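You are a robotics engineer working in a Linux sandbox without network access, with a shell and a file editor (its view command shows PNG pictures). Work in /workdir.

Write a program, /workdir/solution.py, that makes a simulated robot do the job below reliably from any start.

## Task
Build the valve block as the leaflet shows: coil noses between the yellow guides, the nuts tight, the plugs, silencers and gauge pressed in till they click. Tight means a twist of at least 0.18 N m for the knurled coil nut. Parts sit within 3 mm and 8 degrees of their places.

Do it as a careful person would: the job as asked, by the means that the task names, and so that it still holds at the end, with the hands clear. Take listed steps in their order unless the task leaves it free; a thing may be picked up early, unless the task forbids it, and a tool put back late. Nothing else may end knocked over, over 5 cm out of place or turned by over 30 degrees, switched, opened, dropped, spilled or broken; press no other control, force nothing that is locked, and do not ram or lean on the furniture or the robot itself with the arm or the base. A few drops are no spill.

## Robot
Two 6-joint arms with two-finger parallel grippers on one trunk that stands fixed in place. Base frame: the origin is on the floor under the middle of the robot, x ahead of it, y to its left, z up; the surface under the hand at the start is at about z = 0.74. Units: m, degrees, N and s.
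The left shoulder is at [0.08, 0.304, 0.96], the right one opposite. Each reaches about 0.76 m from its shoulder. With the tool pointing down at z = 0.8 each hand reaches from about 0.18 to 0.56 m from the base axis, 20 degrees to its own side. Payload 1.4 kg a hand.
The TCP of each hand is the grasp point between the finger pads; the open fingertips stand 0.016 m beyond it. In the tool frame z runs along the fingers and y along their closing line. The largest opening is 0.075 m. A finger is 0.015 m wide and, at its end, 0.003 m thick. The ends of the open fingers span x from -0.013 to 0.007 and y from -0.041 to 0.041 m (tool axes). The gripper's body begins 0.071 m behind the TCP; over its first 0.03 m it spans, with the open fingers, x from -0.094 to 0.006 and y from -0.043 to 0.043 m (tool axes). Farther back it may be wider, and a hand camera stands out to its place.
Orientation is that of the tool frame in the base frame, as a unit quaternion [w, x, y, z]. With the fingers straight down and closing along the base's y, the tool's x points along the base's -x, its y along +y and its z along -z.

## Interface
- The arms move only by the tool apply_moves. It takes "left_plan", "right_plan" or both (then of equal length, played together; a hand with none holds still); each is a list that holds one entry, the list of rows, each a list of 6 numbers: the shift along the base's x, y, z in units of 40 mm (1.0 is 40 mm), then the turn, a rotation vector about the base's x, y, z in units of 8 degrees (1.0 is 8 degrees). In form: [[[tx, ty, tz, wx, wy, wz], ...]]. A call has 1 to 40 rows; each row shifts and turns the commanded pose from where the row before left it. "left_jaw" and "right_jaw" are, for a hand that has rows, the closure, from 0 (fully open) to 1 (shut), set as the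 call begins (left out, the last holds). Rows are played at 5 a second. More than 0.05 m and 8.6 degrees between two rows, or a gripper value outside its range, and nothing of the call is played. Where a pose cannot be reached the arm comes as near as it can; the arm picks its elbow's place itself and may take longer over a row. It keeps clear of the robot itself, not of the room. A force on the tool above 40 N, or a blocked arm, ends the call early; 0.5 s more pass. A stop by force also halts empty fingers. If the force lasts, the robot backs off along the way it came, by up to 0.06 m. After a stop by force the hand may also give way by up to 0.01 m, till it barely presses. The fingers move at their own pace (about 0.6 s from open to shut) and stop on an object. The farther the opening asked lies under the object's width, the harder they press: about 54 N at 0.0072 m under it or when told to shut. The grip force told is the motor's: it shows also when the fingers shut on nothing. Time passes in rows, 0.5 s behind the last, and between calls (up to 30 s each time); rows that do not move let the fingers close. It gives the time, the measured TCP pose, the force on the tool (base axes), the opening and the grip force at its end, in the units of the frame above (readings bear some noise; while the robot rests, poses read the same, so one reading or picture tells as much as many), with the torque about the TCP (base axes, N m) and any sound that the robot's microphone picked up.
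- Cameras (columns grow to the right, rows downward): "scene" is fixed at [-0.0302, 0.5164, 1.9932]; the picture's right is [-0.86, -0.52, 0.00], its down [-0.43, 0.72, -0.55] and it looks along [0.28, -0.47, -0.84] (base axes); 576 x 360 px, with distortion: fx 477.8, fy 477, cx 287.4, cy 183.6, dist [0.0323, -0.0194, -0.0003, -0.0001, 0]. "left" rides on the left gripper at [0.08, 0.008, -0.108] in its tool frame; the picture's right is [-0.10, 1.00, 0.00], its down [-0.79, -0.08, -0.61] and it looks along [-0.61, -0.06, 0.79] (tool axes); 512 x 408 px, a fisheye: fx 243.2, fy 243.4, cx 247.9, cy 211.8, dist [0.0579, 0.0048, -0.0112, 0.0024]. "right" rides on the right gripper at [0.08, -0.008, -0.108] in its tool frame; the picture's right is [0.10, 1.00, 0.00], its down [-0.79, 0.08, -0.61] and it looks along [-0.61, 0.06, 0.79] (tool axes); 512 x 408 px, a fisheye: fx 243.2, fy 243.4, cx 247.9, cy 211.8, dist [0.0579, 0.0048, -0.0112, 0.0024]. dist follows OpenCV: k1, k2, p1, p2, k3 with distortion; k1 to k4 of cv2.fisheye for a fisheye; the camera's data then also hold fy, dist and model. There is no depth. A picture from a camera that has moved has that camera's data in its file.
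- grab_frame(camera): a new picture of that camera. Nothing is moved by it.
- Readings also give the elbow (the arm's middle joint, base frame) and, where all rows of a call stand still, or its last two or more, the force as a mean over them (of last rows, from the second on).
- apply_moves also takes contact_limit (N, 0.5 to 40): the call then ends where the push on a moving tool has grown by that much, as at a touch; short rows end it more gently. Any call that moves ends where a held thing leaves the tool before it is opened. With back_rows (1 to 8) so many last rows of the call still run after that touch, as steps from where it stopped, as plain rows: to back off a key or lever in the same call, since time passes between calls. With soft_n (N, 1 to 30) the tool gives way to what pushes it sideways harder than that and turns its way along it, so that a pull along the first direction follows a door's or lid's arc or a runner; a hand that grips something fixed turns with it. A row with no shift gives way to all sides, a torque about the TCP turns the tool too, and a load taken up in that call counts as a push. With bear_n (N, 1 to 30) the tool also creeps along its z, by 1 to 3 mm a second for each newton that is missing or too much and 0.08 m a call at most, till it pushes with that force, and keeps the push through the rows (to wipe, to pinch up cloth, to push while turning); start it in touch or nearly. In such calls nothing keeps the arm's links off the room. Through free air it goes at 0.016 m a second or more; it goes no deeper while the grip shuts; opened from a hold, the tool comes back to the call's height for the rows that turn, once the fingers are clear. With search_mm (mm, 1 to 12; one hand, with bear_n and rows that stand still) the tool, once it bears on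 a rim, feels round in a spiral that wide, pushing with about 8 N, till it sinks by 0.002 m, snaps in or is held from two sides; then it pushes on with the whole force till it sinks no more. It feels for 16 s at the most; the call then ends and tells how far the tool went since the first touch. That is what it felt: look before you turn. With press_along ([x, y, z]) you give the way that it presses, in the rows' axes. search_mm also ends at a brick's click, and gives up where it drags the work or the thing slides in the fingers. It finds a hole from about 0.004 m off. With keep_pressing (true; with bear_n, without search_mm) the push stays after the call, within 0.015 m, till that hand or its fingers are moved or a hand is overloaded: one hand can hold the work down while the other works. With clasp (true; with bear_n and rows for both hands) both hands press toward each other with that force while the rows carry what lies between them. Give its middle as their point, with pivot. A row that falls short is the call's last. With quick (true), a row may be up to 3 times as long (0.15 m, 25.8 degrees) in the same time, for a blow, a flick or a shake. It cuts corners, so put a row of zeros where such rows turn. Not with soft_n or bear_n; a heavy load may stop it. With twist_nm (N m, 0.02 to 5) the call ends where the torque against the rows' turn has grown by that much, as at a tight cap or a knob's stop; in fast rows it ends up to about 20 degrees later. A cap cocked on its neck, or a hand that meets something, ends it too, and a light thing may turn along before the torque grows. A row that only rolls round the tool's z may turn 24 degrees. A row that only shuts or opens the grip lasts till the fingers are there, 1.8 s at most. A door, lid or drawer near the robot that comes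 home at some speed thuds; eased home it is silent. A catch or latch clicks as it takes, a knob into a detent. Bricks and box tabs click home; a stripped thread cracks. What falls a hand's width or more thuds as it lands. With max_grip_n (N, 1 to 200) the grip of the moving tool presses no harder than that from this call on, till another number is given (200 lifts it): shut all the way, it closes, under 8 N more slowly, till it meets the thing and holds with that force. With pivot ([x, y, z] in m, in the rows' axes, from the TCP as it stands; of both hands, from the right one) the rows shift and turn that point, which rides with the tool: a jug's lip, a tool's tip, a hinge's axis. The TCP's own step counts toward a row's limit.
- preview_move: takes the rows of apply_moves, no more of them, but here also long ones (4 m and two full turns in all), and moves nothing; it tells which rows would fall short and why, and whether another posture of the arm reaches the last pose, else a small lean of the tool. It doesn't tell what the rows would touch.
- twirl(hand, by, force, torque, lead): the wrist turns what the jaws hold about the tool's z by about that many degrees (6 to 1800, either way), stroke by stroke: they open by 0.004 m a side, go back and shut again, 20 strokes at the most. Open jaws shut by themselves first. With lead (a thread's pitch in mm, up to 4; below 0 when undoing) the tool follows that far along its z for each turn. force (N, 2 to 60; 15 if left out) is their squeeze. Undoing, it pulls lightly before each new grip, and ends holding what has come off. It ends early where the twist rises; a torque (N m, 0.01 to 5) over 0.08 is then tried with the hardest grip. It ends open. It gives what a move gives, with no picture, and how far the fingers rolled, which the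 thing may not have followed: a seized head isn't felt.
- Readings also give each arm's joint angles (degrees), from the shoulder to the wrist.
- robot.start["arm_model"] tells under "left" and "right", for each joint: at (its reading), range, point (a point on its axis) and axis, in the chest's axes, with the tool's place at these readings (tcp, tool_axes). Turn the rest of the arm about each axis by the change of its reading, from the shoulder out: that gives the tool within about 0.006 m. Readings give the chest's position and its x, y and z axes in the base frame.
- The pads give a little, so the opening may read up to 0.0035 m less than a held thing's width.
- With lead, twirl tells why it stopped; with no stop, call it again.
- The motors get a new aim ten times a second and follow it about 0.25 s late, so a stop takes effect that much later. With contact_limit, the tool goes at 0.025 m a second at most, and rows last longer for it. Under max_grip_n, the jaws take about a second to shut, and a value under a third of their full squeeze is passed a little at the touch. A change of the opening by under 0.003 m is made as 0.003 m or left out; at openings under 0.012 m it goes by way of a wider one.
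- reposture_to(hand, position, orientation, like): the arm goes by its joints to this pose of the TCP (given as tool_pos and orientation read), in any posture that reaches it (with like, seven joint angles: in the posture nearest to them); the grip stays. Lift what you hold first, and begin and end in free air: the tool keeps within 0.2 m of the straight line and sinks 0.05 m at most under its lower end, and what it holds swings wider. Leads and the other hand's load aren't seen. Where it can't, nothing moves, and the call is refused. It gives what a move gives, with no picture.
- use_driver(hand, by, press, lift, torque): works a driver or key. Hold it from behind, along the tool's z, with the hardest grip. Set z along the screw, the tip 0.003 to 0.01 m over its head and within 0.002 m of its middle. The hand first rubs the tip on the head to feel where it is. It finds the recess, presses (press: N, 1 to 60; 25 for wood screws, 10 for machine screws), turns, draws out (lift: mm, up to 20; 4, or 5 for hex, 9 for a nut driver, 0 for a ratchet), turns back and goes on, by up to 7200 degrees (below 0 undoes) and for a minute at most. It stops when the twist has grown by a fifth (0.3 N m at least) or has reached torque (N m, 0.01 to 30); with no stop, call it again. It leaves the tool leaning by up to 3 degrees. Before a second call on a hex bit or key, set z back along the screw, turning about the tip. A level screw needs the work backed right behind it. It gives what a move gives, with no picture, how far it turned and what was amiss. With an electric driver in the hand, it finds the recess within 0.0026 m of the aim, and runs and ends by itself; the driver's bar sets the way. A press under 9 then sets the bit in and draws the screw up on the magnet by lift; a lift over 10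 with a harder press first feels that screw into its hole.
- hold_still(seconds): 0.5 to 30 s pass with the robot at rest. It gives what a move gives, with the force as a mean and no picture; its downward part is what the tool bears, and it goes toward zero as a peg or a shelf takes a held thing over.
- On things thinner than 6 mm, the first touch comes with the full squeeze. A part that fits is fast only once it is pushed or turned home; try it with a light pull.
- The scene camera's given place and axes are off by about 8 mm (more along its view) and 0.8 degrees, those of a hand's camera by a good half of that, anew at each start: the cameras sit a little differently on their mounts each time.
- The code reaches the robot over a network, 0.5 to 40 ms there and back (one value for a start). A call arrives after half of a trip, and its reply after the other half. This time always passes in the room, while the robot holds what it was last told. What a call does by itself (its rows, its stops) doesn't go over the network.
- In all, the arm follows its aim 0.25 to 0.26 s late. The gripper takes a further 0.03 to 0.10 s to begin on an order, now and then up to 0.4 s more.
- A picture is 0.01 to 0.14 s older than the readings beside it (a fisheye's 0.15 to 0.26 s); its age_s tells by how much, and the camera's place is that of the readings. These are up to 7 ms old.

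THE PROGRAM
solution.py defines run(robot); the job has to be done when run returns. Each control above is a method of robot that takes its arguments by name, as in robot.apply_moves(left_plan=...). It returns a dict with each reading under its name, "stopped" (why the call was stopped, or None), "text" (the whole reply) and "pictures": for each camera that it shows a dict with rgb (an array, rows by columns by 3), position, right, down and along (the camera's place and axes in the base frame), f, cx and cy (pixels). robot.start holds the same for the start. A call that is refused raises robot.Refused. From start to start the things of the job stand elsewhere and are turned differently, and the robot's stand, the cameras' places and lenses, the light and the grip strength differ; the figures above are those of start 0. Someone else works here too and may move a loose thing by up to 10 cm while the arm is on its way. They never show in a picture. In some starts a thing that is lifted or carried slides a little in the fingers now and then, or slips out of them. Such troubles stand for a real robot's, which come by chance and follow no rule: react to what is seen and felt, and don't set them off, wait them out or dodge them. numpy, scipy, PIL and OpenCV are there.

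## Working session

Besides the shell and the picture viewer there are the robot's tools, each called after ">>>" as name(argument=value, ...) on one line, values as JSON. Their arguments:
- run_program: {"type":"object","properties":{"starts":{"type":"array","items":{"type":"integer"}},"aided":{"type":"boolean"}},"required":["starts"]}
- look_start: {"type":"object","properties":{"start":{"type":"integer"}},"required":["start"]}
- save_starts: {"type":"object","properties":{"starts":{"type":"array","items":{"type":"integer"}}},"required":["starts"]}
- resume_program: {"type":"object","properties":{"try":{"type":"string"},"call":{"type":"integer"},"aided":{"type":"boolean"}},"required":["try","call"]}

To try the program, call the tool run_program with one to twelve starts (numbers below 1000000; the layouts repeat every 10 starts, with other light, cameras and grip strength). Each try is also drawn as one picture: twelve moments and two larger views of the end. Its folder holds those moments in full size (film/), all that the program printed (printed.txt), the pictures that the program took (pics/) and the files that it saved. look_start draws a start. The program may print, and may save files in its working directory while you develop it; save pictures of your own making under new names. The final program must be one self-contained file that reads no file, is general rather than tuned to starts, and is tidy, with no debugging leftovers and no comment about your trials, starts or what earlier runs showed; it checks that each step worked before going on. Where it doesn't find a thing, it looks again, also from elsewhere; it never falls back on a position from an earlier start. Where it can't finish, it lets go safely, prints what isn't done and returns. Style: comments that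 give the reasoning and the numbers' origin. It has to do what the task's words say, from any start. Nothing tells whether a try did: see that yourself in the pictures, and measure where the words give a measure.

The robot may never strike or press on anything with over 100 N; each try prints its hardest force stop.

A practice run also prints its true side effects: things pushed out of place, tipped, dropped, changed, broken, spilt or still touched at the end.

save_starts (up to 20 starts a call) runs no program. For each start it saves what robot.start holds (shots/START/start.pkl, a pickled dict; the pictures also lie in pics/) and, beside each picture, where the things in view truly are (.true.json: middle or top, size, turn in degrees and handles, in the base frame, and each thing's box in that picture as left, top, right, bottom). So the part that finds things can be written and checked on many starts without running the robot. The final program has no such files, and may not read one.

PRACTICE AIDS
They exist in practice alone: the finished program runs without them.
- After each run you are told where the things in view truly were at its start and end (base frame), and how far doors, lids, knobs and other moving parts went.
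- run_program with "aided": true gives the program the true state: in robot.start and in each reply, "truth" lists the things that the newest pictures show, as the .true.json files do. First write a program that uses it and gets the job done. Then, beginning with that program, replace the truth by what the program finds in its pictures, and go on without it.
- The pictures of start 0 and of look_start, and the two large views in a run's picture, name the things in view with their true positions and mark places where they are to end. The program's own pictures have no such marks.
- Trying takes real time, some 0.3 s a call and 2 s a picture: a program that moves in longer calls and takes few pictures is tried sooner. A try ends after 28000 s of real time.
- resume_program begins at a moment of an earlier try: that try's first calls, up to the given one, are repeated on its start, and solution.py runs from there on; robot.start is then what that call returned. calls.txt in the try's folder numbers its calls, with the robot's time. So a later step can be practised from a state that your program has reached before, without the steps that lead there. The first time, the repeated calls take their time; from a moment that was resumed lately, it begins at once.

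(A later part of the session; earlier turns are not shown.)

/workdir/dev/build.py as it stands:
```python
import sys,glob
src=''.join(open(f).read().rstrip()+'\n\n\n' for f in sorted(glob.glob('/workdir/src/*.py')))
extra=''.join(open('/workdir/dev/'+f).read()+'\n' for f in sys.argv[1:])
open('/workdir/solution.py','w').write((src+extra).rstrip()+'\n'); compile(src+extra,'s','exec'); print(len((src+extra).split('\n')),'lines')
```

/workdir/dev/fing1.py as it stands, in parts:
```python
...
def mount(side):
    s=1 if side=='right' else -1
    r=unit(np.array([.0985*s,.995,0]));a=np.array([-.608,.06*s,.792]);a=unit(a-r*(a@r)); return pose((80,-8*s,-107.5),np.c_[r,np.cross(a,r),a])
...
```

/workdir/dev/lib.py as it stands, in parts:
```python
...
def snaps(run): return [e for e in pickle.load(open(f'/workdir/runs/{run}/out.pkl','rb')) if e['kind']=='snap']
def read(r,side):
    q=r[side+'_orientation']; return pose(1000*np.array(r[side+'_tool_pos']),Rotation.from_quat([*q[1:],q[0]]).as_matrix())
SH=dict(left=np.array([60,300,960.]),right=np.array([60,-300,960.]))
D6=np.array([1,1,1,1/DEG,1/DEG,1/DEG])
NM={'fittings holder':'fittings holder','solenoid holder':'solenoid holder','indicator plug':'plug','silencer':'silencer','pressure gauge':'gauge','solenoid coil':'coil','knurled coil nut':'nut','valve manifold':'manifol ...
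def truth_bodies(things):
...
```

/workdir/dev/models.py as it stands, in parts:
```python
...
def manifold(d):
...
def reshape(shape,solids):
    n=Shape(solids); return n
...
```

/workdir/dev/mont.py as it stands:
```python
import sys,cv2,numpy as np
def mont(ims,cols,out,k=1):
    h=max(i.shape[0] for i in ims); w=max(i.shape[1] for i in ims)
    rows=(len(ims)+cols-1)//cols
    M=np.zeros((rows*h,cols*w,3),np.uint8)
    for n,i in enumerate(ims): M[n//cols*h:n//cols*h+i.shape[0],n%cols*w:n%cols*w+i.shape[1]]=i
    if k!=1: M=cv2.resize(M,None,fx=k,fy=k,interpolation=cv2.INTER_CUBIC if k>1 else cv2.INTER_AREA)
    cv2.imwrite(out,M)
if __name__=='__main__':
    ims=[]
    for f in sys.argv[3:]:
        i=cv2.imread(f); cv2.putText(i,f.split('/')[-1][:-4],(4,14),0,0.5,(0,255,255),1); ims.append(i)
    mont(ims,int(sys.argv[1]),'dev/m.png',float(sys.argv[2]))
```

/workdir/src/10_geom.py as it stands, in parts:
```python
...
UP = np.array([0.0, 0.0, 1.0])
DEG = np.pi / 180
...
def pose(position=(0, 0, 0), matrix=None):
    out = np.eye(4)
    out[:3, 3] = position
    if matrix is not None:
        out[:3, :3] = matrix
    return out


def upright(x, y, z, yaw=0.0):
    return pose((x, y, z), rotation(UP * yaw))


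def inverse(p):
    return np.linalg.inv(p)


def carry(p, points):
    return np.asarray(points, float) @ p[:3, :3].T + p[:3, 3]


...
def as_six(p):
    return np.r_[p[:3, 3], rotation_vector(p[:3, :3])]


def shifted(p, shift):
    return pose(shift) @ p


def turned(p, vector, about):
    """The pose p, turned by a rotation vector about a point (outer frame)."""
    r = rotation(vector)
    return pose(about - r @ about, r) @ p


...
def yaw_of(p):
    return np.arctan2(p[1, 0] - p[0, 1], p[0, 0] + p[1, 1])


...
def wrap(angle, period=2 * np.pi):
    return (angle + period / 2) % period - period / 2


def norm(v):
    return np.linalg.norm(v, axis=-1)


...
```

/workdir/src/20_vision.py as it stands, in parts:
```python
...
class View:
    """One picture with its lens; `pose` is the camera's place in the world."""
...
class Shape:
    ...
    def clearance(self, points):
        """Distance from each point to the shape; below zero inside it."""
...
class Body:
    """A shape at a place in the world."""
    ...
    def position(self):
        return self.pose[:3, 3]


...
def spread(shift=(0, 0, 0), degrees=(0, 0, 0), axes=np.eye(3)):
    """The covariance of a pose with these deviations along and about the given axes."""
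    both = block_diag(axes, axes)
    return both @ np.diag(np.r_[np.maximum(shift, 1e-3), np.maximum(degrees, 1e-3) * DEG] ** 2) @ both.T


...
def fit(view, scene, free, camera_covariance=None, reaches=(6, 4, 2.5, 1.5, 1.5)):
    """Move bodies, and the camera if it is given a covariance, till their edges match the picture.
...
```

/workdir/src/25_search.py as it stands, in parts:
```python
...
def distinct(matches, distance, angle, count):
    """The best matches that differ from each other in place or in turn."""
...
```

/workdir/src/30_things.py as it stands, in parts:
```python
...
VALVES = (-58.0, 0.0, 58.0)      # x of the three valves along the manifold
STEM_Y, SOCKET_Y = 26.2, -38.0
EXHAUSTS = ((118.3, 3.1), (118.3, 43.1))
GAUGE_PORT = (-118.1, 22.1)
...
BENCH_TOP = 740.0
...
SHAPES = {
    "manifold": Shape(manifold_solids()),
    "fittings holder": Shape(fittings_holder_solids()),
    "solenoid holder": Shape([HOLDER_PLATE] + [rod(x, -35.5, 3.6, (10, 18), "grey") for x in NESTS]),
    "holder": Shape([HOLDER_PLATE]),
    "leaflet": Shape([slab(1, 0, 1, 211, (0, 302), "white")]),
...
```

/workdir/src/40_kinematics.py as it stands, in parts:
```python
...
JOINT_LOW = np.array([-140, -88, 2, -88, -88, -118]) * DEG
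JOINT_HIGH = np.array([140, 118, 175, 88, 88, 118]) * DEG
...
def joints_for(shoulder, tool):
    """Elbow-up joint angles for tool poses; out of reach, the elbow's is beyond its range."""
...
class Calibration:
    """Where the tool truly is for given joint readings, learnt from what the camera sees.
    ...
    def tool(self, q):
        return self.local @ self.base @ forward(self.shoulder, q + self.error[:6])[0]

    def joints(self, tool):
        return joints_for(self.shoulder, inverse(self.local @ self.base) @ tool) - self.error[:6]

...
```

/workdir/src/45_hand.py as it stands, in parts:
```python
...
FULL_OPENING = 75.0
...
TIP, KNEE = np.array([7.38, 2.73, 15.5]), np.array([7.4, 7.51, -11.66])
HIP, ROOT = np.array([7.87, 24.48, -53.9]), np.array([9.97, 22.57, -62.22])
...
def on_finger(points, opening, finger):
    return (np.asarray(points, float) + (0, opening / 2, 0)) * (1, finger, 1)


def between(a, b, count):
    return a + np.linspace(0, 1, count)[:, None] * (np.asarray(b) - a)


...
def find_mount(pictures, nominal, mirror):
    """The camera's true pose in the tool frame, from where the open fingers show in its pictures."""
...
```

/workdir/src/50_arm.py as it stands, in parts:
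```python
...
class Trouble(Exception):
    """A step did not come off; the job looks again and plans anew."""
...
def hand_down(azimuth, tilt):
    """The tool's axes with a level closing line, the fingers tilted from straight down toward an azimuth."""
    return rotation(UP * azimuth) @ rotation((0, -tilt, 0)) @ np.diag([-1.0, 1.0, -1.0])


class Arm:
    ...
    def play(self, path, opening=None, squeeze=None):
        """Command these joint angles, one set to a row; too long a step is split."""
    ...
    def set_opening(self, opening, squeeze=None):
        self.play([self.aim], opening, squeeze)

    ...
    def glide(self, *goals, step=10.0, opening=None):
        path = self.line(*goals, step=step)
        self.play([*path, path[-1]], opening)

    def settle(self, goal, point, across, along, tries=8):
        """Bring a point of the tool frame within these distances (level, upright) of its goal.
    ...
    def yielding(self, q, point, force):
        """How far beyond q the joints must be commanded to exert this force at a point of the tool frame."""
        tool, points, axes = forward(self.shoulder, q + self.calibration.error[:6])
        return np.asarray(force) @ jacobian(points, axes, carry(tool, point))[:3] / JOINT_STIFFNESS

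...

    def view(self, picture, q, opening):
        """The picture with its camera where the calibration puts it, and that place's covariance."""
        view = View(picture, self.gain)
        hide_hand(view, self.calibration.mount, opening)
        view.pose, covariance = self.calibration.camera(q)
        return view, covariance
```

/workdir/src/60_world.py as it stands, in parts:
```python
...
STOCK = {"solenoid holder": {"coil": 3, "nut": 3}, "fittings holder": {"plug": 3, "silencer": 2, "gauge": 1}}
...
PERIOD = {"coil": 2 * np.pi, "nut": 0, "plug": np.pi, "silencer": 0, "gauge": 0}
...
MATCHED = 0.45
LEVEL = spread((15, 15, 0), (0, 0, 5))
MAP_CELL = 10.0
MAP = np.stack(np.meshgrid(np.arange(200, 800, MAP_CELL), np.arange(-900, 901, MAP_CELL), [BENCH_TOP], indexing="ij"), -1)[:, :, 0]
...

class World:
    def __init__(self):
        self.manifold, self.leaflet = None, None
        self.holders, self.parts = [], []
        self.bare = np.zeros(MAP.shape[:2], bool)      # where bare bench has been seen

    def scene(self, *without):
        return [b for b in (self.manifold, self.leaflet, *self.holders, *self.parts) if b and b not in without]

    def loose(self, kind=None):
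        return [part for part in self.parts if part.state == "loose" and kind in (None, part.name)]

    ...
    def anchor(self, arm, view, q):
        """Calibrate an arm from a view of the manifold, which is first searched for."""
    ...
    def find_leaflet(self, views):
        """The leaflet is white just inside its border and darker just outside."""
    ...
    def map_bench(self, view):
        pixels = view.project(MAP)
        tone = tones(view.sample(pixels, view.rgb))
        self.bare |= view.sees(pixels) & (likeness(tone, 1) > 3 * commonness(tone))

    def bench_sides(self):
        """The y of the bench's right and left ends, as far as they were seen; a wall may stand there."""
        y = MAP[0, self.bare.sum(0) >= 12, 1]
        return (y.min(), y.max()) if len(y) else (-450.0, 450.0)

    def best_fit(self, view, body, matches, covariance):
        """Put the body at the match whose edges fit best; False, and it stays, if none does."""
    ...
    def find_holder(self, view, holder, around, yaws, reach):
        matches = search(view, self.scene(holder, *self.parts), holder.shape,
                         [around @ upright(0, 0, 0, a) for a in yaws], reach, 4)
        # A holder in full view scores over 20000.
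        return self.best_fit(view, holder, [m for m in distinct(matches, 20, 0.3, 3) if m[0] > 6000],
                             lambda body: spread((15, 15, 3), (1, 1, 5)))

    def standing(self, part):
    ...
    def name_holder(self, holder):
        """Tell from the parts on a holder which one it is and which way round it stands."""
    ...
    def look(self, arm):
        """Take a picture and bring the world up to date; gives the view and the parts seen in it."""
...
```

View /workdir/dev/m.png

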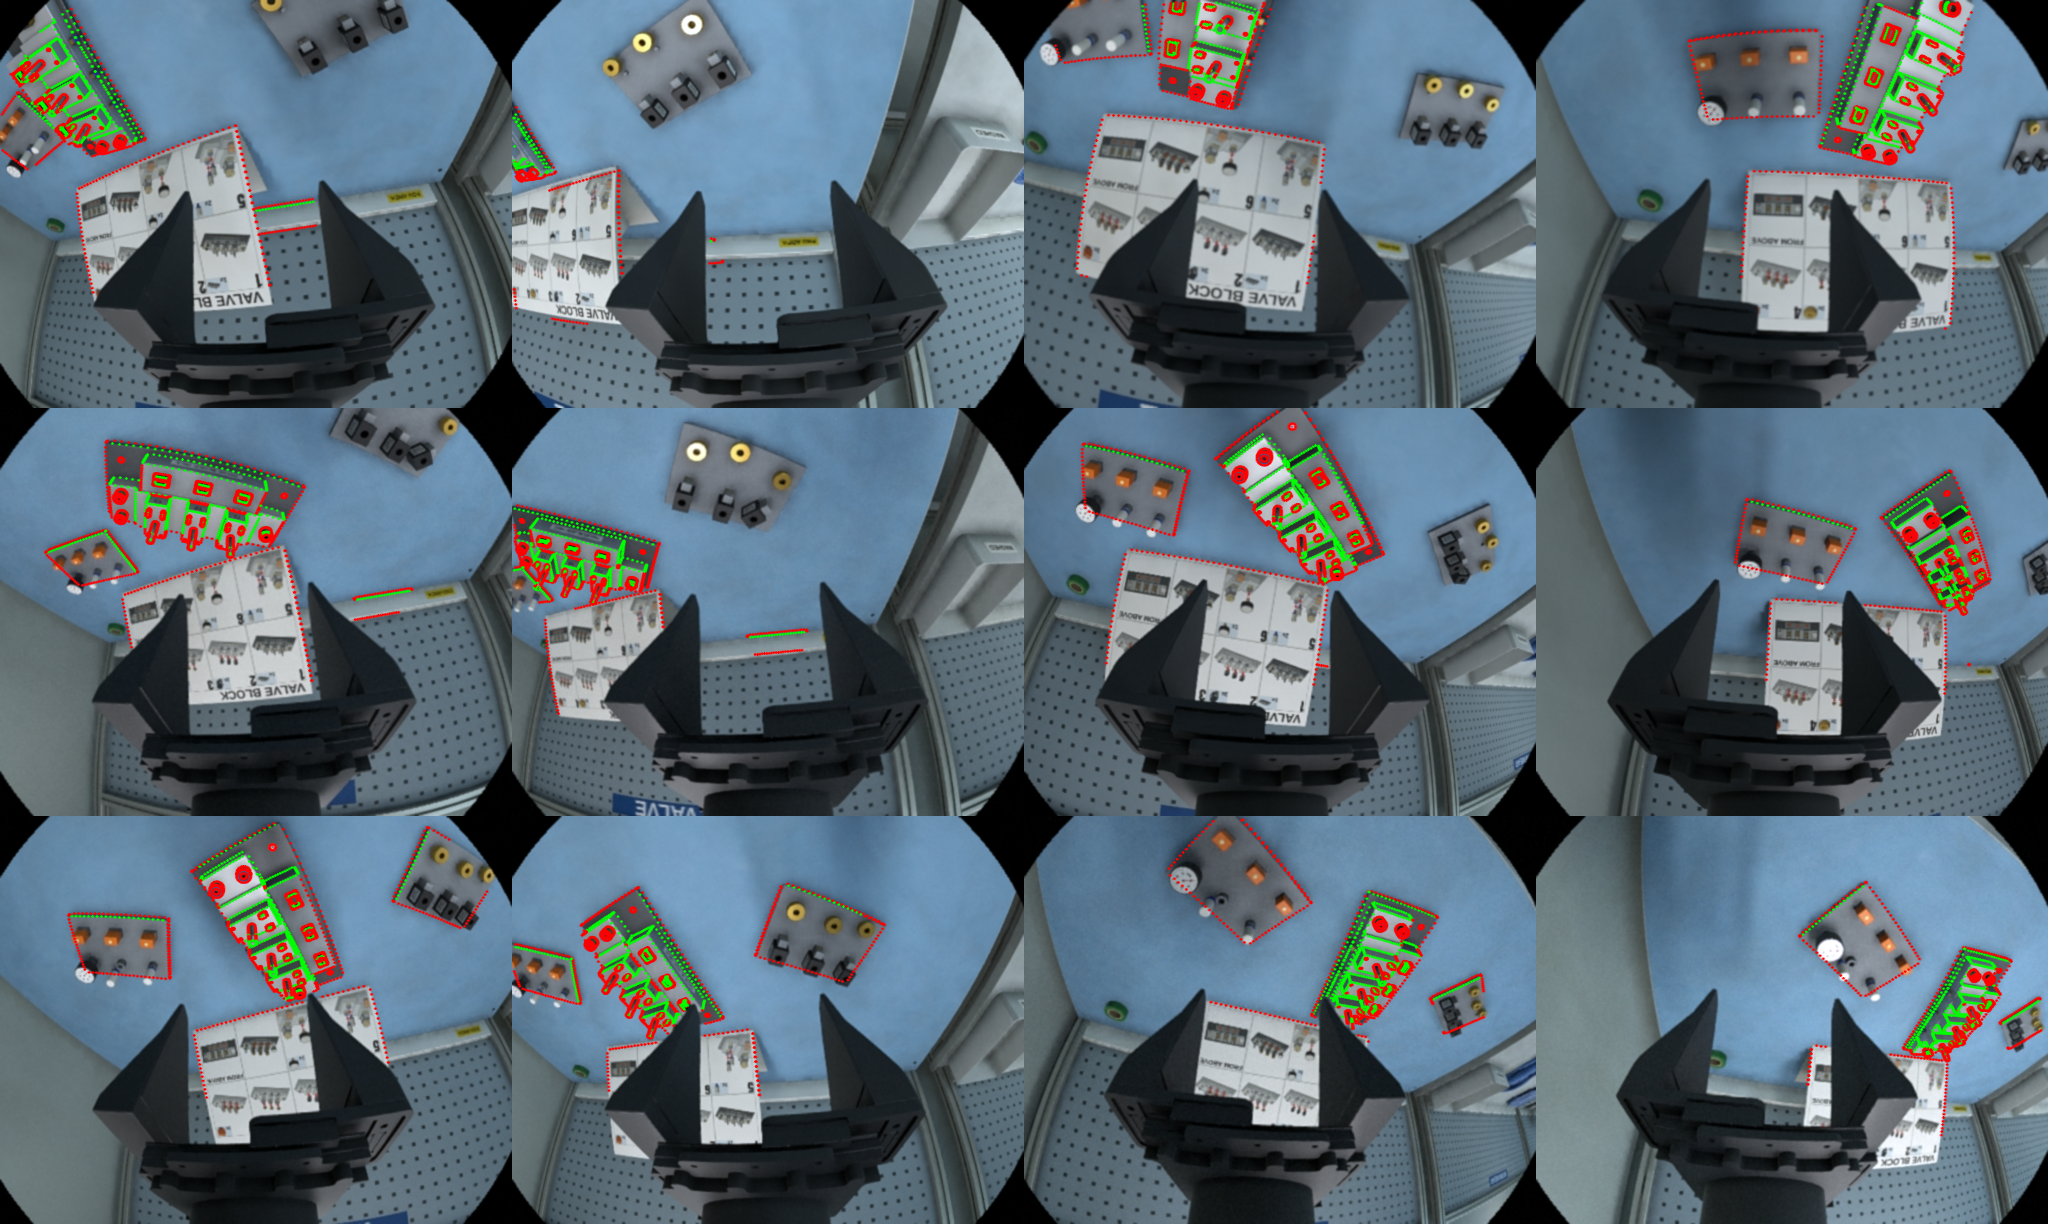

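```bash
cd /workdir && cat > src/70_plan.py <<'E'
# ---------------------------------------------------------------------------
# Choosing grips and ways.  With the fingers straight down an arm reaches only
# about 500 mm, so far places need a tilted hand, and where no one grip suits
# both ends a part is set down on the bench in between and taken anew.
# ---------------------------------------------------------------------------

# The grip point's height on the part and its distance beyond the TCP; then, for each side
# from which the part can be taken: the azimuth, the width there and the y of its middle.
HOLDS = {
    "coil": (19, 6, [(0, 42.5, -6.45), (90, 24, 0), (180, 42.5, -6.45), (270, 24, 0)]),
    "nut": (11, 9, [(0, 25.6, 0)]),
    "plug": (19, 7, [(0, 15.4, 0), (90, 21, 0)]),
    "silencer": (34, 3, [(0, 15.6, 0)]),
    "gauge": (33, 6, [(0, 39.4, 0)]),
}
TILTS = np.arange(-30, 50, 5) * DEG
# At this tilt an upright push passes through the soft wrist joints and does not bend them.
BEST_TILT = 13 * DEG
GAP = 11.0          # by how much the fingers open wider than a part
ROBOT_FRONT = 185.0     # the trunk's plate ends here


class Grip:
    """A way to hold a part: `tool` is the hand's pose in the part's frame."""

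    def __init__(self, kind, azimuth, width, middle, tilt):
        height, depth, _ = HOLDS[kind]
        axes = hand_down(azimuth * DEG, tilt)
        self.tool, self.width, self.tilt = pose(np.array([0, middle, height]) - depth * axes[:, 2], axes), width, tilt


GRIPS = {kind: [Grip(kind, *side, tilt) for side in HOLDS[kind][2] for tilt in TILTS] for kind in HOLDS}


def alike(kind, place):
    """The poses that cannot be told from this one."""
    return np.array([place @ upright(0, 0, 0, a) for a in np.arange(0, 2 * np.pi - 1e-6, PERIOD[kind] or 15 * DEG)])


@functools.lru_cache(None)
def hand_balls(opening, mirror):
    """Balls (x, y, z, radius) that stand for the hand in the tool frame."""
    waist, heel, tip, back = np.array([-28, 2, -12]), np.array([-74, 3, -62]), TIP * (1, 0, 1), np.array([-5.5, 2.5, 15])
    blade = np.vstack([between(TIP, KNEE, 5), between(KNEE, HIP, 4)[1:], between(tip, KNEE * (1, 0, 1), 3),
                       between(back, waist, 5), between(waist, heel, 5)[1:], [(1, 3, 15.5), (-2, 5, 0), (-8, 6, -12),
                                                                              (-14, 11, -32), (-30, 12, -50)]])
    balls = [np.c_[on_finger(blade, opening, finger), np.zeros(len(blade))] for finger in (1, -1)]
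    side = max(31, opening / 2 + 13)
    balls += [[(x, y, -75, 13) for x in (-82, -56, -30, -3) for y in (-side, 0, side)],
              [(86, -8 * mirror, -116, 24), (40, 0, -118, 12), (-44, 0, -125, 42), (-44, 0, -166, 48)]]
    return np.vstack(balls)


def room(world, arm, tools, opening, without=(), load=None):
    """The least gap between the hand at each pose and what is known; `load` adds the balls of a held part."""
    balls = hand_balls(round(opening), arm.mirror)
    if load is not None:
        balls = np.vstack([balls, load])
    points = balls[:, :3] @ np.swapaxes(tools[:, :3, :3], 1, 2) + tools[:, None, :3, 3]
    right, left = world.bench_sides()
    gaps = np.minimum.reduce([points[..., 2] - BENCH_TOP, points[..., 1] - right - 25, left + 60 - points[..., 1],
                              np.maximum(points[..., 0] - ROBOT_FRONT, points[..., 2] - 900)])
    for body in world.scene(*without):
        local = carry(inverse(body.pose), points)
        outside = np.maximum(body.shape.corners[0] - local, local - body.shape.corners[-1]).max(-1)
        near = outside < balls[:, 3] + 25
        # The leaflet's place is known less well than the others'.
        gaps[near] = np.minimum(gaps[near], body.shape.clearance(local[near]) - 8 * (body is world.leaflet))
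    return (gaps - balls[:, 3]).min(1)


def slack(arm, tools):
    """How far the joints stay from their limits at these poses."""
    q = arm.calibration.joints(tools)
    return np.minimum(q - JOINT_LOW, JOINT_HIGH - q).min(-1)


def awkwardness(world, arm, tools, opening, without=(), rises=(0, 12, 28, 50)):
    """A cost for coming straight down to each pose; infinite where the hand cannot."""
    column = tools[:, None] + np.multiply.outer(rises, pose(UP) - np.eye(4))
    margin, cost = slack(arm, column).min(1), np.full(len(tools), np.inf)
    able = margin > 2 * DEG
    if able.any():
        gap = room(world, arm, column[able].reshape(-1, 4, 4), opening, without).reshape(able.sum(), -1).min(1)
        cost[able] = np.where(gap > 1, 6 / np.clip(gap, 1, 12) + 6 * DEG / np.minimum(margin[able], 20 * DEG), np.inf)
    return cost


def grip_costs(world, arm, part, places, grips):
    """The awkwardness of each grip (columns) with the part at each of these places (rows)."""
    return np.stack([awkwardness(world, arm, places @ grip.tool, grip.width + GAP, [part]) for grip in grips], 1)


def free_spots(world, arms, count=5):
    """Places on the bare bench, well away from all things and its edges, that both arms reach best."""
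    roomy = cv2.erode(world.bare.astype(np.uint8), np.ones((9, 9)), borderValue=0) > 0
    spots = MAP[roomy & (MAP[..., 0] >= ROBOT_FRONT + 95)]
    gap = np.min([body.shape.clearance(carry(inverse(body.pose), spots)) for body in world.scene()], axis=0)
    cost = np.max([norm(spots[:, :2] - arm.shoulder[:2]) for arm in arms], axis=0) - 2 * np.minimum(gap, 90)
    best = sorted(((-c, pose(spot)) for c, spot in zip(cost[gap > 45], spots[gap > 45])), key=lambda entry: -entry[0])
    return [place for _, place in distinct(best, 110, 1, count)]


def plan_leg(world, arms, part, seat, seat_costs):
    """The next carry of a part toward its seat: (cost, arm, grip, the part's pose, where it goes).

    `seat_costs` gives, for each arm, the awkwardness of each grip at the seat.
    """
    grips, starts = GRIPS[part.name], alike(part.name, part.pose)
    taking = {arm: grip_costs(world, arm, part, starts, grips) for arm in arms}
    pressing = np.array([((grip.tilt - BEST_TILT) / (22 * DEG)) ** 2 for grip in grips])
    putting = {arm: seat_costs[arm] + pressing for arm in arms}
    options = [(arm, putting[arm], seat) for arm in arms]
    if min((taking[arm].min(0) + putting[arm]).min() for arm in arms) > 6:
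        for spot in free_spots(world, arms):
            places = alike("nut", spot)
            there = {arm: grip_costs(world, arm, part, places, grips) for arm in arms}
            onward = np.min([(there[arm] + putting[arm]).min(1) for arm in arms], axis=0)
            onward = np.tile(onward.reshape(len(starts), -1).min(0), len(starts))
            # A second carry takes time and is one more chance for a slip; a silencer stands on a thin stem.
            extra = 5 if part.name == "silencer" else 2.5
            options += [(arm, there[arm][k] + onward[k] + extra, place) for arm in arms for k, place in enumerate(places)]
    arm, rest, goal = min(options, key=lambda option: (taking[option[0]].min(0) + option[1]).min())
    start, grip = np.unravel_index((taking[arm] + rest).argmin(), taking[arm].shape)
    return (taking[arm] + rest).min(), arm, grips[grip], starts[start], goal


def load_balls(arm):
    if not arm.held:
        return None
    shape = arm.held.shape
    middles = np.vstack([shape.middle - shape.half * UP, shape.middle + shape.half * UP])
    ring = np.array([(1, 1, 0), (1, -1, 0), (-1, 1, 0), (-1, -1, 0)]) * 0.85
    points = (middles[:, None] + ring * np.tile(shape.half, (2, 1))[:, None]).reshape(-1, 3)
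    return np.c_[carry(arm.grip, points), np.zeros(len(points))]


def way(world, arm, goal, opening):
    """Joint angles that lead to the goal: up, across and down, no higher than needed."""
    def raised(tool, rise):
        return np.clip(arm.calibration.joints(shifted(tool, UP * rise)), JOINT_LOW, JOINT_HIGH)

    def across(a, b):
        # About 25 mm a row at the tool.
        return between(a, b, int(np.abs((b - a) / (3, 3, 4, 5, 6, 8)).max() / DEG) + 2)[1:]

    def gaps(path):
        return room(world, arm, arm.calibration.tool(path), opening, [arm.held], load_balls(arm))

    start, best = arm.tool, (-np.inf, None)
    for up, down in sorted(itertools.product((0, 25, 50, 90, 140, 200), repeat=2), key=sum):
        first = [raised(start, rise) for rise in np.linspace(0, up, int(up / 20) + 2)[1:]] if up else [arm.q]
        last = [raised(goal, rise) for rise in np.linspace(down, 0, int(down / 20) + 2)] if down else [raised(goal, 0)]
        middle = across(first[-1], last[0])
        # Moving fast, the arm trails and sags by up to 15 mm; on a short way it keeps closer.
        spare = gaps(middle).min() - min(18, 0.3 * norm(goal[:3, 3] - start[:3, 3]))
        if spare > best[0]:
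            best = (spare, np.vstack([first, middle, last[1:] + last[-1:]]))
        if spare > 0:
            break
    if best[0] < -12:
        raise Trouble("no free way")
    return best[1]


def viewpoint(world, arm, point, distance, side=0.0):
    """A hand pose that shows the point above the fingers, as steeply as the arm can, from about that side."""
    toward = np.arctan2(*(point - arm.shoulder)[1::-1])
    choices = np.array(list(itertools.product(np.arange(-75, 76, 15), np.arange(-5, 60, 5), (1, 1.2, 1.5, 2, 2.6))))
    axes = np.array([hand_down(toward + turn * DEG, tilt * DEG) for turn, tilt, _ in choices])
    # This direction of the tool frame lies midway between the fingertips and the picture's top.
    sight = np.array([-0.3, 0, 0.954]) * distance * choices[:, 2:] + arm.calibration.mount[:3, 3]
    tools = np.array([pose(point - r @ s, r) for r, s in zip(axes, sight)])
    cost = np.abs(choices[:, 0] - side) / 20 + np.abs(choices[:, 1] - 5) / 15 + 5 * (choices[:, 2] - 1)
    able = slack(arm, tools) > 3 * DEG
    able[able] = room(world, arm, tools[able], FULL_OPENING, [arm.held], load_balls(arm)) > 22
    if not able.any():
        raise Trouble("no place to look from")
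    return tools[able][cost[able].argmin()]
E
sed -i 's/^JOINT_LOW = .*/JOINT_LOW = np.array([-140, -88, 24, -88, -88, -118]) * DEG     # the elbow is kept 10 degrees short of straight/' src/40_kinematics.py
cat > dev/t18.py <<'E'
from lib import *
import sys
MO=pickle.load(open('dev/mounts.pkl','rb'))
class FA(Arm):
    def __init__(s,side,m): s.side=side; s.shoulder=SH[side]; s.mirror=1 if side=='right' else -1; s.calibration=Calibration(SH[side],m); s.held=None; s.gain=None; s.opening=75
SEATS=[('coil',upright(x,STEM_Y,62.7)) for x in VALVES]+[('nut',upright(x,STEM_Y,92.2)) for x in VALVES]+[('plug',upright(x,SOCKET_Y,41)) for x in VALVES]+[('silencer',upright(*p,31.8)) for p in EXHAUSTS]+[('gauge',upright(*GAUGE_PORT,33))]
for s in map(int,sys.argv[1:]):
    S=snaps(f'006_start{s}'); T=truth_bodies([t for e in S[:6] for t in e['truth'] or []]+[t for e in S[6:] for t in e['truth'] or []]); W=World()
    U=[]
    for b in T:
        if not any(u.name==b.name and norm(u.position-b.position)<8 for u in U): U.append(b)
    W.manifold=[b for b in U if b.name=='manifold'][0]; W.holders=[b for b in U if 'holder' in b.name]; W.parts=[b for b in U if b.name in HOLDS]
    W.bare[(MAP[...,0]>230)&(MAP[...,1]>W.manifold.position[1]-620)&(MAP[...,1]<W.manifold.position[1]+620)]=True
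    arms=[FA(k,MO[s,k][1]) for k in SH]; t0=time.time(); out=[]
    for kind,seat in SEATS:
        seat=W.manifold.pose@seat; probe=W.loose(kind)[0]
        sc={a:grip_costs(W,a,probe,alike(kind,seat),GRIPS[kind]).min(0) for a in arms}
        part,leg=min(((p,plan_leg(W,arms,p,seat,sc)) for p in W.loose(kind)),key=lambda e:e[1][0]); txt=kind[:2]+':'
        for k in range(3):
            c,a,g,st,goal=leg; txt+=f'{a.side[0]}{g.tilt/DEG:.0f}'+('w' if g.width>40 else '')+f'({c:.1f})'; part.pose=goal
            if goal is seat: break
            leg=plan_leg(W,arms,part,seat,sc)
        part.state='home'; out.append(txt)
    print(s,' '.join(out),round(time.time()-t0))
E
export OMP_NUM_THREADS=1; (python3 dev/t18.py 10 11 12 13 14 & python3 dev/t18.py 15 16 17 18 19; wait)
```

```text
10 co:r35(3.3) co:r40(3.9) co:r45(5.4) nu:r20(4.1) nu:r25(4.8) nu:r30(5.7) pl:r10(2.5) pl:r15(2.6) pl:r10(2.8) si:r15(2.1) si:r20(2.3) ga:r15(1.6) 3
11 co:l25(7.0)l20(2.3) co:l25(6.9)l10(2.1) co:l30(6.8)l10(2.0) nu:l20(4.2) nu:l10(3.5) nu:l5(3.5) pl:l40(4.5) pl:l40(4.5) pl:r-20(6.9)l15(2.3) si:l30(3.1) si:l45(4.3) ga:r20(1.8) 21
12 co:l35w(3.4) co:l45w(4.5) co:r45(4.5) nu:r25(4.8) nu:r30(5.7) nu:r40(7.9) pl:r10(2.8) pl:r10(2.8) pl:r10(2.8) si:r15(2.1) si:r15(2.2) ga:r15(1.6) 4
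13 co:l25(7.0)l20(2.3) co:l30(6.9)l15(2.1) co:l40(6.9)l10(2.0) nu:l20(4.3) nu:l15(3.6) nu:l10(3.3) pl:l40(5.4) pl:r-5(6.9)l25(2.7) pl:r-20(7.0)l20(2.5) si:l35(3.3) si:l45(4.4) ga:r25(1.9) 27
14 co:l35(3.5) co:l35(3.3) co:l35(3.3) nu:l40(7.7) nu:l35(6.8) nu:l35(6.8) pl:r35(4.0) pl:r25(3.3) pl:r15(2.8) si:r25(2.6) si:r25(2.6) ga:r25(7.2)l40(3.1) 7
15 co:l40(4.1) co:l35(3.3) co:l30(2.9) nu:l40(7.9) nu:l35(6.8) nu:l30(5.7) pl:r45(4.9) pl:r30(3.6) pl:r20(3.2) si:r10(2.0) si:r10(2.0) ga:r-15(8.2)l45(4.1) 8
16 co:l15w(6.7)r10(2.0) co:l25(6.8)r10(2.0) co:l45w(6.8)r10(2.0) nu:r30(6.5) nu:r35(6.7) nu:l35(7.5) pl:r10(2.8) pl:r10(2.9) pl:r15(3.2) si:r10(1.8) si:r10(2.0) ga:r15(1.6) 23
17 co:l40w(3.9) co:l30w(2.9) co:l20w(2.3) nu:l40(8.8) nu:l30(6.6) nu:l20(4.4) pl:r-5(7.8)l30(3.2) pl:l30(3.6) pl:l35(3.9) si:r25(2.4) si:r25(2.6) ga:l-30(inf) 11
18 co:r30(2.9) co:r30(3.0) co:r30(3.4) nu:r0(3.1) nu:r0(3.1) nu:r-5(3.5) pl:r15(2.8) pl:r10(2.8) pl:r10(3.0) si:r10(2.0) si:r10(2.1) ga:r15(1.6) 4
19 co:r40w(4.5) co:l15(6.7)r10(2.0) co:l15(6.7)r10(2.0) nu:r30(5.7) nu:r35(7.0) nu:l35(7.7) pl:r20(3.2) pl:r15(2.9) pl:r20(3.0) si:r30(2.9) si:r30(2.9) ga:r30(2.5) 23
```

```bash
cd /workdir && sed -i 's/^TILTS = .*/TILTS = np.arange(-30, 62, 5) * DEG/' src/70_plan.py && cat >> dev/t18.py <<'E'
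    if len(sys.argv)==2:
        print(seat[:3,3])
        for a in arms:
            print(a.side,'seat',sc[a]); pr=[b for b in truth_bodies([t for e in S for t in e['truth'] or []]) if b.name=='gauge'][0]
            print('take',grip_costs(W,a,part,alike(kind,pr.pose),GRIPS[kind]).min(0))
        a=arms[0]
        for g in GRIPS[kind][-5:]:
            tl=alike(kind,seat)@g.tool; ok=slack(a,tl)>0
            print(round(g.tilt/DEG),slack(a,tl)[ok]/DEG,room(W,a,tl[ok],50,[part]) if ok.any() else '')
E
OMP_NUM_THREADS=1 python3 dev/t18.py 17
```

```text
17 co:l40w(3.9) co:l30w(2.9) co:l20w(2.3) nu:l40(8.8) nu:l30(6.6) nu:l20(4.4) pl:l55(7.3) pl:l30(3.6) pl:l40(4.4) si:r25(2.4) si:r25(2.6) ga:l-30(inf) 12
[705.04 130.03 773.  ]
left seat [inf inf inf inf inf inf inf inf inf inf inf inf inf inf inf inf inf inf inf]
take [ inf  inf  inf  inf  inf  inf  inf  inf  inf  inf  inf  inf  inf  inf  inf  inf  inf 0.8  1.39]
right seat [inf inf inf inf inf inf inf inf inf inf inf inf inf inf inf inf inf inf inf]
take [0.8  0.8  0.8  0.8  0.8  0.8  0.8  0.8  0.8  0.8  0.8  0.8  0.8  0.8  0.8  0.8  0.8  0.8  1.39]
40 [] 
45 [ 2.02 11.53  7.05] [-3.53  0.76  3.08]
50 [ 1.95 22.33 27.49 24.79 11.61] [ 0.41 -2.66 -6.75 -6.04 -8.64]
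55 [20.03 33.5  37.82 35.53 25.48] [ -0.12  -6.24 -10.24  -9.2  -16.14]
60 [30.07 41.61 45.57 43.46 34.57 12.21] [ -2.27  -9.97 -12.3  -12.48 -12.4  -12.18]
```

```bash
cd /workdir && python3 - <<'E'
import pickle,glob,numpy as np
for s in range(10):
    d=pickle.load(open(f'shots/{s}/start.pkl','rb')); print(s,d['left_tool_pos'],d['right_tool_pos'],d['left_joint angles'][0],d['right_joint angles'][0],d['chest position'])
S=[e for e in pickle.load(open('runs/006_start10/out.pkl','rb'))]
print(S[3]['r']['text']); print(S[3]['r'].keys()); print(S[3]['truth'][:3])
E
```

```text
0 [0.3103, 0.3687, 0.9728] [0.1784, -0.5321, 0.9734] -12.6 -54.8 [0.0, 0.0002, 0.9601]
1 [0.239, 0.489, 0.9733] [0.2801, -0.437, 0.9724] -39.6 -26.7 [-0.0001, -0.0001, 0.9599]
2 [0.3027, 0.3944, 0.9718] [0.2019, -0.5194, 0.9739] -17.7 -49.2 [-0.0001, 0.0001, 0.9601]
3 [0.2392, 0.4907, 0.9733] [0.2798, -0.4372, 0.9736] -39.9 -27.1 [-0.0001, -0.0, 0.9601]
4 [0.2762, 0.4454, 0.9792] [0.2472, -0.4831, 0.9739] -28.6 -37.8 [0.0001, -0.0001, 0.9601]
5 [0.2687, 0.4536, 0.9949] [0.2539, -0.4741, 0.9751] -30.7 -35.6 [-0.0, 0.0, 0.9599]
6 [0.3059, 0.38, 0.9715] [0.3118, -0.331, 1.0196] -14.8 -6.1 [0.0001, 0.0, 0.96]
7 [0.231, 0.5014, 0.9964] [0.2865, -0.4247, 0.9735] -42.6 -24.4 [0.0001, -0.0001, 0.9601]
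8 [0.2721, -0.0101, 0.9757] [0.3286, -0.376, 0.9742] 50.0 -13.1 [0.0002, -0.0001, 0.9601]
9 [0.3015, 0.3964, 0.9723] [0.2036, -0.5175, 0.9737] -18.0 -48.9 [0.0001, 0.0001, 0.9599]
t: 6.8
left_tool_pos: [0.4705, 0.0888, 1.0097]
left_orientation: [0.176, 0.087, 0.98, -0.018]
left_wrist_force: [-1.2, 0.9, -0.2]
left_moment: [-0.05, -0.02, -0.03]
left_width: 0.075
left_grasp_force: 0.0
left_joint angles: [27.7, 37.9, 0.0, 46.8, 75.7, 95.8, 16.6]
left_elbow: [0.221, 0.215, 1.1679]
right_tool_pos: [0.25, -0.5005, 1.0008]
right_orientation: [0.085, 0.172, 0.981, -0.016]
right_wrist_force: [0.3, -1.0, -0.2]
right_moment: [0.03, -0.01, -0.03]
right_width: 0.075
right_grasp_force: 0.1
right_joint angles: [-45.1, 1.4, 0.0, 97.5, 72.1, 85.9, -24.9]
right_elbow: [0.0791, -0.319, 1.224]
left joints allow a turn about the tool's z of: [140.0, -100.0]
chest position: [0.0002, -0.0, 0.9601]
chest axes: [[1.0, 0.0, 0.0], [0.0, 1.0, 0.0], [0.0, 0.0, 1.0]]
dict_keys(['stopped', 'text', 't', 'left_tool_pos', 'left_orientation', 'left_wrist_force', 'left_moment', 'left_width', 'left_grasp_force', 'left_joint angles', 'left_elbow', 'right_tool_pos', 'right_orientation', 'right_wrist_force', 'right_moment', 'right_width', 'right_grasp_force', 'right_joint angles', 'right_elbow', "left joints allow a turn about the tool's z of", 'chest position', 'chest axes'])
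[{'name': 'valve manifold', 'centre': [0.448, -0.192, 0.791], 'size': [0.3, 0.132, 0.102], 'yaw': 7.0, 'tilt': 0, 'foot_top_z': [0.74, 0.842]}, {'name': 'solenoid coil', 'centre': [0.538, 0.142, 0.765], 'size': [0.024, 0.042, 0.03], 'yaw': -73.0, 'tilt': 0, 'foot_top_z': [0.75, 0.78]}, {'name': 'solenoid coil', 'centre': [0.555, 0.085, 0.765], 'size': [0.024, 0.042, 0.03], 'yaw': -73.0, 'tilt': 0, 'foot_top_z': [0.75, 0.78]}]
```

```bash
cd /workdir && python3 - <<'E'
import re
p='src/60_world.py'; s=open(p).read()
s=s.replace('''        # A holder in full view scores over 20000.
        return self.best_fit(view, holder, [m for m in distinct(matches, 20, 0.3, 3) if m[0] > 6000],
                             lambda body: spread((15, 15, 3), (1, 1, 5)))
''','''        # A holder in full view scores over 20000; so does the grey rail along the bench's back.
        matches = [(score, place) for score, place in matches if score > 6000 and within_work_area(place[:3, 3])]
        return self.best_fit(view, holder, distinct(matches, 20, 0.3, 3), lambda body: spread((15, 15, 3), (1, 1, 5)))

    def find_holders(self, view):
        while len(self.holders) < len(STOCK):
            holder = Body("holder", SHAPES["holder"], np.eye(4))
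            if not self.find_holder(view, holder, upright(500, view.pose[1, 3], BENCH_TOP), np.arange(0, 180, 7.5) * DEG, 380):
                break
            holder.pose = upright(*holder.position[:2], BENCH_TOP, yaw_of(holder.pose))
            self.holders.append(holder)
''')
s=s.replace('''class World:
''','''def within_work_area(point):
    return MAP[0, 0, 0] < point[0] < MAP[-1, 0, 0]


class World:
''')
s=s.replace("LEVEL = spread((15, 15, 0), (0, 0, 5))","LEVEL = spread((4, 4, 0), (0, 0, 2))")
open(p,'w').write(s)
p='src/70_plan.py'; s=open(p).read()
s=s.replace('''def awkwardness(world, arm, tools, opening, without=(), rises=(0, 12, 28, 50)):
    """A cost for coming straight down to each pose; infinite where the hand cannot."""
    column = tools[:, None] + np.multiply.outer(rises, pose(UP) - np.eye(4))''','''def awkwardness(world, arm, tools, opening, without, height):
    """A cost for coming straight down to each pose from this height; infinite where the hand cannot."""
    column = tools[:, None] + np.multiply.outer(np.linspace(0, height, 3), pose(UP) - np.eye(4))''')
s=s.replace('''def grip_costs(world, arm, part, places, grips):''','''def grip_costs(world, arm, part, places, grips, height=28):''')
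s=s.replace("grip.width + GAP, [part]) for grip in grips], 1)","grip.width + GAP, [part], height)\n                     for grip in grips], 1)")
s=s.replace("PERIOD[kind] or 15 * DEG)])","PERIOD[kind] or 10 * DEG)])")
open(p,'w').write(s)
E
cat > src/80_job.py <<'E'
# ---------------------------------------------------------------------------
# The job.
# ---------------------------------------------------------------------------

# The leaflet's steps: each part's pose when it is home, in the manifold's frame.
SEATS = ([("coil", upright(x, STEM_Y, 62.7)) for x in VALVES] + [("nut", upright(x, STEM_Y, 92.2)) for x in VALVES]
         + [("plug", upright(x, SOCKET_Y, 41)) for x in VALVES] + [("silencer", upright(*p, 31.8)) for p in EXHAUSTS]
         + [("gauge", upright(*GAUGE_PORT, 30))])
# How far each kind travels from the first touch to home.
TRAVEL = {"coil": 38.7, "nut": 9.2, "plug": 8.3, "silencer": 14.4, "gauge": 17}
FOOT = np.zeros(3)


class Job:
    def __init__(self, robot):
        self.world = World()
        self.arms = [Arm(robot, side) for side in ("left", "right")]
        self.working = None

    # ----- getting about

    def park(self, arm):
        """Fold the arm to its own side, clear of a wall at the bench's end."""
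        right, left = self.world.bench_sides()
        out = np.clip((-right if arm.mirror > 0 else left) - 170, 300, 520) - abs(arm.shoulder[1])
        azimuth = -arm.mirror * np.arcsin(out / 270)
        place = arm.shoulder + (270 * np.cos(azimuth), 270 * np.sin(azimuth), 30)
        arm.play(way(self.world, arm, pose(place, hand_down(azimuth, 15 * DEG)), arm.opening))

    def go(self, arm, goal, opening=None):
        for other in self.arms:
            if other is not arm and self.working is not arm and self.working in (None, other):
                self.park(other)
        self.working = arm
        arm.play(way(self.world, arm, goal, max(opening or 0, arm.opening)), opening)

    def nearest_arm(self, point):
        return min(self.arms, key=lambda arm: norm(point - arm.shoulder) - 60 * (arm is self.working))

    def look_at(self, point, distance, side=0.0):
        arm = self.nearest_arm(point)
        self.go(arm, viewpoint(self.world, arm, point, distance, side), FULL_OPENING)
        return self.world.look(arm)

    # ----- finding things

    def survey(self):
        """Look over the bench from high up; nothing is known yet, so the hands stay 250 mm above it."""
        world = self.world

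        def move(arm, x, y, tilt):
            goal = joints_for(arm.shoulder, pose((x, -arm.mirror * y, 1005), hand_down(arm.mirror * (300 - y) / 1200, tilt * DEG)))
            arm.play([*joint_line(arm.q, goal), goal], FULL_OPENING)

        shots = {arm: [] for arm in self.arms}
        for arm in self.arms:
            move(arm, 400, 300, 10)
            shots[arm].append((arm.picture(), arm.q))
        views = []
        for stop in ((420, 70, 15), (340, 130, 5), (500, 160, 28), (380, -20, 25)):
            for arm in self.arms:
                if arm.calibration.sightings and len(world.holders) == len(STOCK) and len(arm.calibration.sightings) > 0:
                    continue
                move(arm, *stop)
                shots[arm].append((arm.picture(), arm.q))
                move(arm, 400, 300, 10)
                if arm.gain is None:
                    arm.meet_camera([picture for picture, _ in shots[arm]])
                for picture, q in shots[arm][::-1]:
                    view, _ = arm.view(picture, q, FULL_OPENING)
                    if world.anchor(arm, view, q) or arm.calibration.sightings:
                        world.map_bench(view)
                        views.append(view)
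                shots[arm] = []
            if views:
                world.find_leaflet(views)
            for view in views:
                world.find_holders(view)
        if not all(arm.calibration.sightings for arm in self.arms):
            raise Trouble("the manifold is not to be seen")

    def take_stock(self):
        world = self.world
        for holder in world.holders:
            for side in (0, 45, -45):
                view, _ = self.look_at(holder.position + UP * 20, 230, side)
                world.take_stock(view, holder)
                world.name_holder(holder)
                if holder.name in STOCK and all(len(world.loose(kind)) == count for kind, count in STOCK[holder.name].items()):
                    break

    # ----- taking and carrying

    def take(self, arm, part, grip, place):
        hand, planned = inverse(part.pose) @ place @ grip.tool, part.pose
        self.go(arm, shifted(part.pose @ hand, UP * 45), grip.width + GAP)
        for rise in (16, 0):
            if part not in self.world.look(arm)[1]:
                raise Trouble(f"the {part.name} is not where it was")
            if norm(part.position - planned[:3, 3]) > 12:
                raise Trouble(f"the {part.name} was moved")
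            goal = part.pose @ hand
            arm.glide(shifted(goal, UP * rise), step=6)
        arm.settle(goal, FOOT, 1.2, 1.2)
        arm.set_opening(0, 40)
        arm.held, arm.grip, part.state = part, inverse(arm.tool) @ part.pose, "held"
        if not -3.5 < arm.opening - grip.width < 1.5:
            raise Trouble(f"the fingers missed the {part.name}")
        arm.glide(shifted(arm.tool, UP * 26), step=5)
        self.world.look(arm)

    def let_go(self, arm, state):
        part = arm.held
        arm.play([arm.q] * 2)
        arm.set_opening(arm.opening + GAP + 1)
        arm.held, part.state = None, state
        arm.glide(shifted(arm.tool, UP * 35), step=8)

    def carry_to(self, arm, place, rise):
        """Bring the held part over the place, turned whichever way round suits the arm; gives that pose."""
        part = arm.held
        places = alike(part.name, place)
        cost = awkwardness(self.world, arm, places @ inverse(arm.grip), arm.opening + GAP, [part], rise)
        place = places[cost.argmin()]
        self.go(arm, shifted(place, UP * rise) @ inverse(arm.grip))
        self.world.look(arm)
        return place

    def set_down(self, arm, place):
        place = self.carry_to(arm, place, 20)
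        arm.glide(shifted(place, -5 * UP) @ inverse(arm.grip), step=4)
        self.let_go(arm, "loose")

    def fetch(self, kind, seat):
        """Get a part of this kind into a hand that can bring it to the seat; gives that arm."""
        world = self.world
        costs = {arm: grip_costs(world, arm, world.loose(kind)[0], alike(kind, seat), GRIPS[kind], TRAVEL[kind] + 10).min(0)
                 for arm in self.arms}
        for _ in range(4):
            part, (cost, arm, grip, place, goal) = min(((part, plan_leg(world, self.arms, part, seat, costs))
                                                        for part in world.loose(kind)), key=lambda plan: plan[1][0])
            if np.isinf(cost):
                raise Trouble(f"no grip brings a {kind} to its place")
            self.take(arm, part, grip, place)
            if goal is seat:
                return arm
            self.set_down(arm, goal)
        raise Trouble("too many carries")
E
python3 - <<'E'
p='/workdir/src/70_plan.py'; s=open(p).read()
s=s.replace('''    def across(a, b):
        # About 25 mm a row at the tool.
        return between(a, b, int(np.abs((b - a) / (3, 3, 4, 5, 6, 8)).max() / DEG) + 2)[1:]

''','').replace("middle = across(first[-1], last[0])","middle = joint_line(first[-1], last[0])")
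s=s.replace('''def way(world''','''def joint_line(a, b):
    """From a to b in steps that move the tool by about 25 mm."""
    return between(a, b, int(np.abs((b - a) / (3, 3, 4, 5, 6, 8)).max() / DEG) + 2)[1:]


def way(world''')
open(p,'w').write(s)
p='/workdir/src/50_arm.py'; s=open(p).read()
s=s.replace('''    def view(self, picture''','''    def meet_camera(self, pictures):
        """Learn the camera's colours from a picture of the bench, and its place from the open fingers."""
        self.gain = View(pictures[0]).gain
        self.calibration.mount = find_mount([self.first_picture, *pictures], self.calibration.mount, self.mirror)

    def view(self, picture''')
open(p,'w').write(s)
E
cat > dev/log.py <<'E'
import pickle,time,traceback
np.set_printoptions(precision=2,suppress=True,linewidth=200)
LOGF=open('log.txt','w'); SNAPS=[]; CTX=dict(n=0,t=0,truth=None,seat=None)
def L(*a): print(f"[{CTX['n']} {CTX['t']:.0f}]",*a,file=LOGF,flush=True)
class Spy:
    def __init__(s,r): s._r=r; s.start=r.start; s.Refused=r.Refused
    def __getattr__(s,k):
        f=getattr(s._r,k)
        def g(**kw):
            CTX['n']+=1; r=f(**kw); CTX['t']=r.get('t',CTX['t']); CTX['last']=r
            if k=='grab_frame': CTX['truth']=r.get('truth')
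            odd=[l for l in r['text'].split('\n') if not l.startswith(('t:','left_','right_','chest','left joints','right joints'))]
            if odd and k!='grab_frame': L('   TEXT',k,' | '.join(odd)[:300])
            return r
        return g
def wrap_method(cls,name,after=None):
    f=getattr(cls,name)
    def g(s,*a,**k):
        if not after: L(name,*[getattr(x,'side',None) or getattr(x,'name',None) or (x if isinstance(x,(str,int,float)) else x[:3,3] if getattr(x,'shape',0)==(4,4) else f'w{x.width} tilt{x.tilt/DEG:.0f}' if isinstance(x,Grip) else '') for x in a])
        r=f(s,*a,**k)
        if after: after(s,r,*a)
        return r
    setattr(cls,name,g)
D6=np.array([1,1,1,1/DEG,1/DEG,1/DEG])
def rel(arm):
    if arm.held and CTX['seat'] is not None:
        x=inverse(CTX['seat'])@arm.held.pose; return f"foot {x[:3,3]} lean {x[:2,2]/DEG} yaw {wrap(yaw_of(x),PERIOD[arm.held.name] or 7)/DEG:.1f}"
    return f'tool {arm.tool[:3,3]}'
def after_play(s,r,path,*a): L('  play',s.side[0],len(path),rel(s),'F',s.force,'lag',(s.aim-s.q)/DEG,'w',round(s.opening,1))
def after_look(w,r,arm):
    v,seen=r
    SNAPS.append(dict(n=CTX['n'],side=arm.side,rgb=cv2.imencode('.png',np.clip(v.rgb,0,255).astype(np.uint8))[1],lens=(v.focal,v.centre,v.dist),cam=v.pose,free=np.packbits(v.free),q=arm.q,opening=arm.opening,bodies=[(b.name,b.pose,b.state) for b in w.scene()],truth=CTX['truth'],mount=arm.calibration.mount,tool=arm.tool))
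    L('  look',[p.name[:2] for p in seen],rel(arm),'local',as_six(inverse(arm.tool)@inverse(arm.calibration.local)@arm.tool)*D6,'grip' if arm.held else '',as_six(arm.grip)*D6 if arm.held else '')
wrap_method(Arm,'play',after_play); wrap_method(World,'look',after_look)
for n,f in list(vars(Job).items()):
    if callable(f) and n not in('__init__','nearest_arm','go'): wrap_method(Job,n)
def dump(job=None):
    pickle.dump(SNAPS,open('snaps.pkl','wb'))
E
cat > dev/x3.py <<'E'
def insert(job,arm,seat):
    part=arm.held; D=TRAVEL[part.name]; W=job.world
    seat=job.carry_to(arm,seat,D+12); CTX['seat']=seat
    def above(rise,off=(0,0)): return shifted(seat,np.r_[off,rise])@inverse(arm.grip)
    foot=lambda: arm.grip[:3,3]
    arm.glide(above(D+3),step=3); W.look(arm); arm.settle(above(D+3),foot(),0.5,1.2); W.look(arm)
    for k in range(10):
        off=np.zeros(2) if k<2 else 1.0*np.array([np.cos(k*2.4),np.sin(k*2.4)])
        arm.settle(above(D+2.5,off),foot(),0.5,1.2)
        lag=arm.aim-arm.q; lag[1:4]=0
        arm.play([arm.calibration.joints(above(D-z,off))+lag for z in(-1,1,3,5,7,8,8)])
        z=(inverse(seat)@part.pose)[2,3]
        if z<D-2.5: break
        arm.glide(above(D+4))
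    else: L('NOT IN'); raise Trouble('not in')
    L('IN after',k)
    W.look(arm)
    here=part.pose; z=(inverse(seat)@part.pose)[2,3]
    if z>10: arm.glide(shifted(here,-UP*(z-3))@inverse(arm.grip),step=4)
    for F in dict(coil=(2,4,6),nut=(2,4)).get(part.name,(3,6,9,12,15,18,21,24,27)):
        q=arm.calibration.joints(shifted(arm.tool,-UP*1.5)); arm.play([q+arm.yielding(q,foot(),-UP*F)]*3)
    W.look(arm)
    if part.name=='nut':
        c=part.position; T=arm.tool
        for a in range(5):
            arm.play([*[ (q:=arm.calibration.joints(turned(T,-UP*(a*12+b)*DEG,c)))+arm.yielding(q,foot(),-UP*3) for b in(6,12,12)]])
    job.let_go(arm,'home'); W.look(arm); CTX['seat']=None
    share,count,_=fit(W.look(arm)[0],W.scene(),{part:spread((1,1,3),(1,1,3))}); L('FINAL',part.name,as_six(inverse(seat)@part.pose)*D6,share[part])
def run(robot):
    job=Job(Spy(robot))
    try:
        job.survey(); job.take_stock(); L('stock',[(p.name,p.position) for p in job.world.scene()])
        for kind,seat in [SEATS[i] for i in(0,3,6,9,11)]:
            seat=job.world.manifold.pose@seat
            insert(job,job.fetch(kind,seat),seat)
    except Exception: L(traceback.format_exc()); print(traceback.format_exc()[-300:])
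    dump()
E
python3 dev/build.py log.py x3.py
```

```text
1561 lines
```

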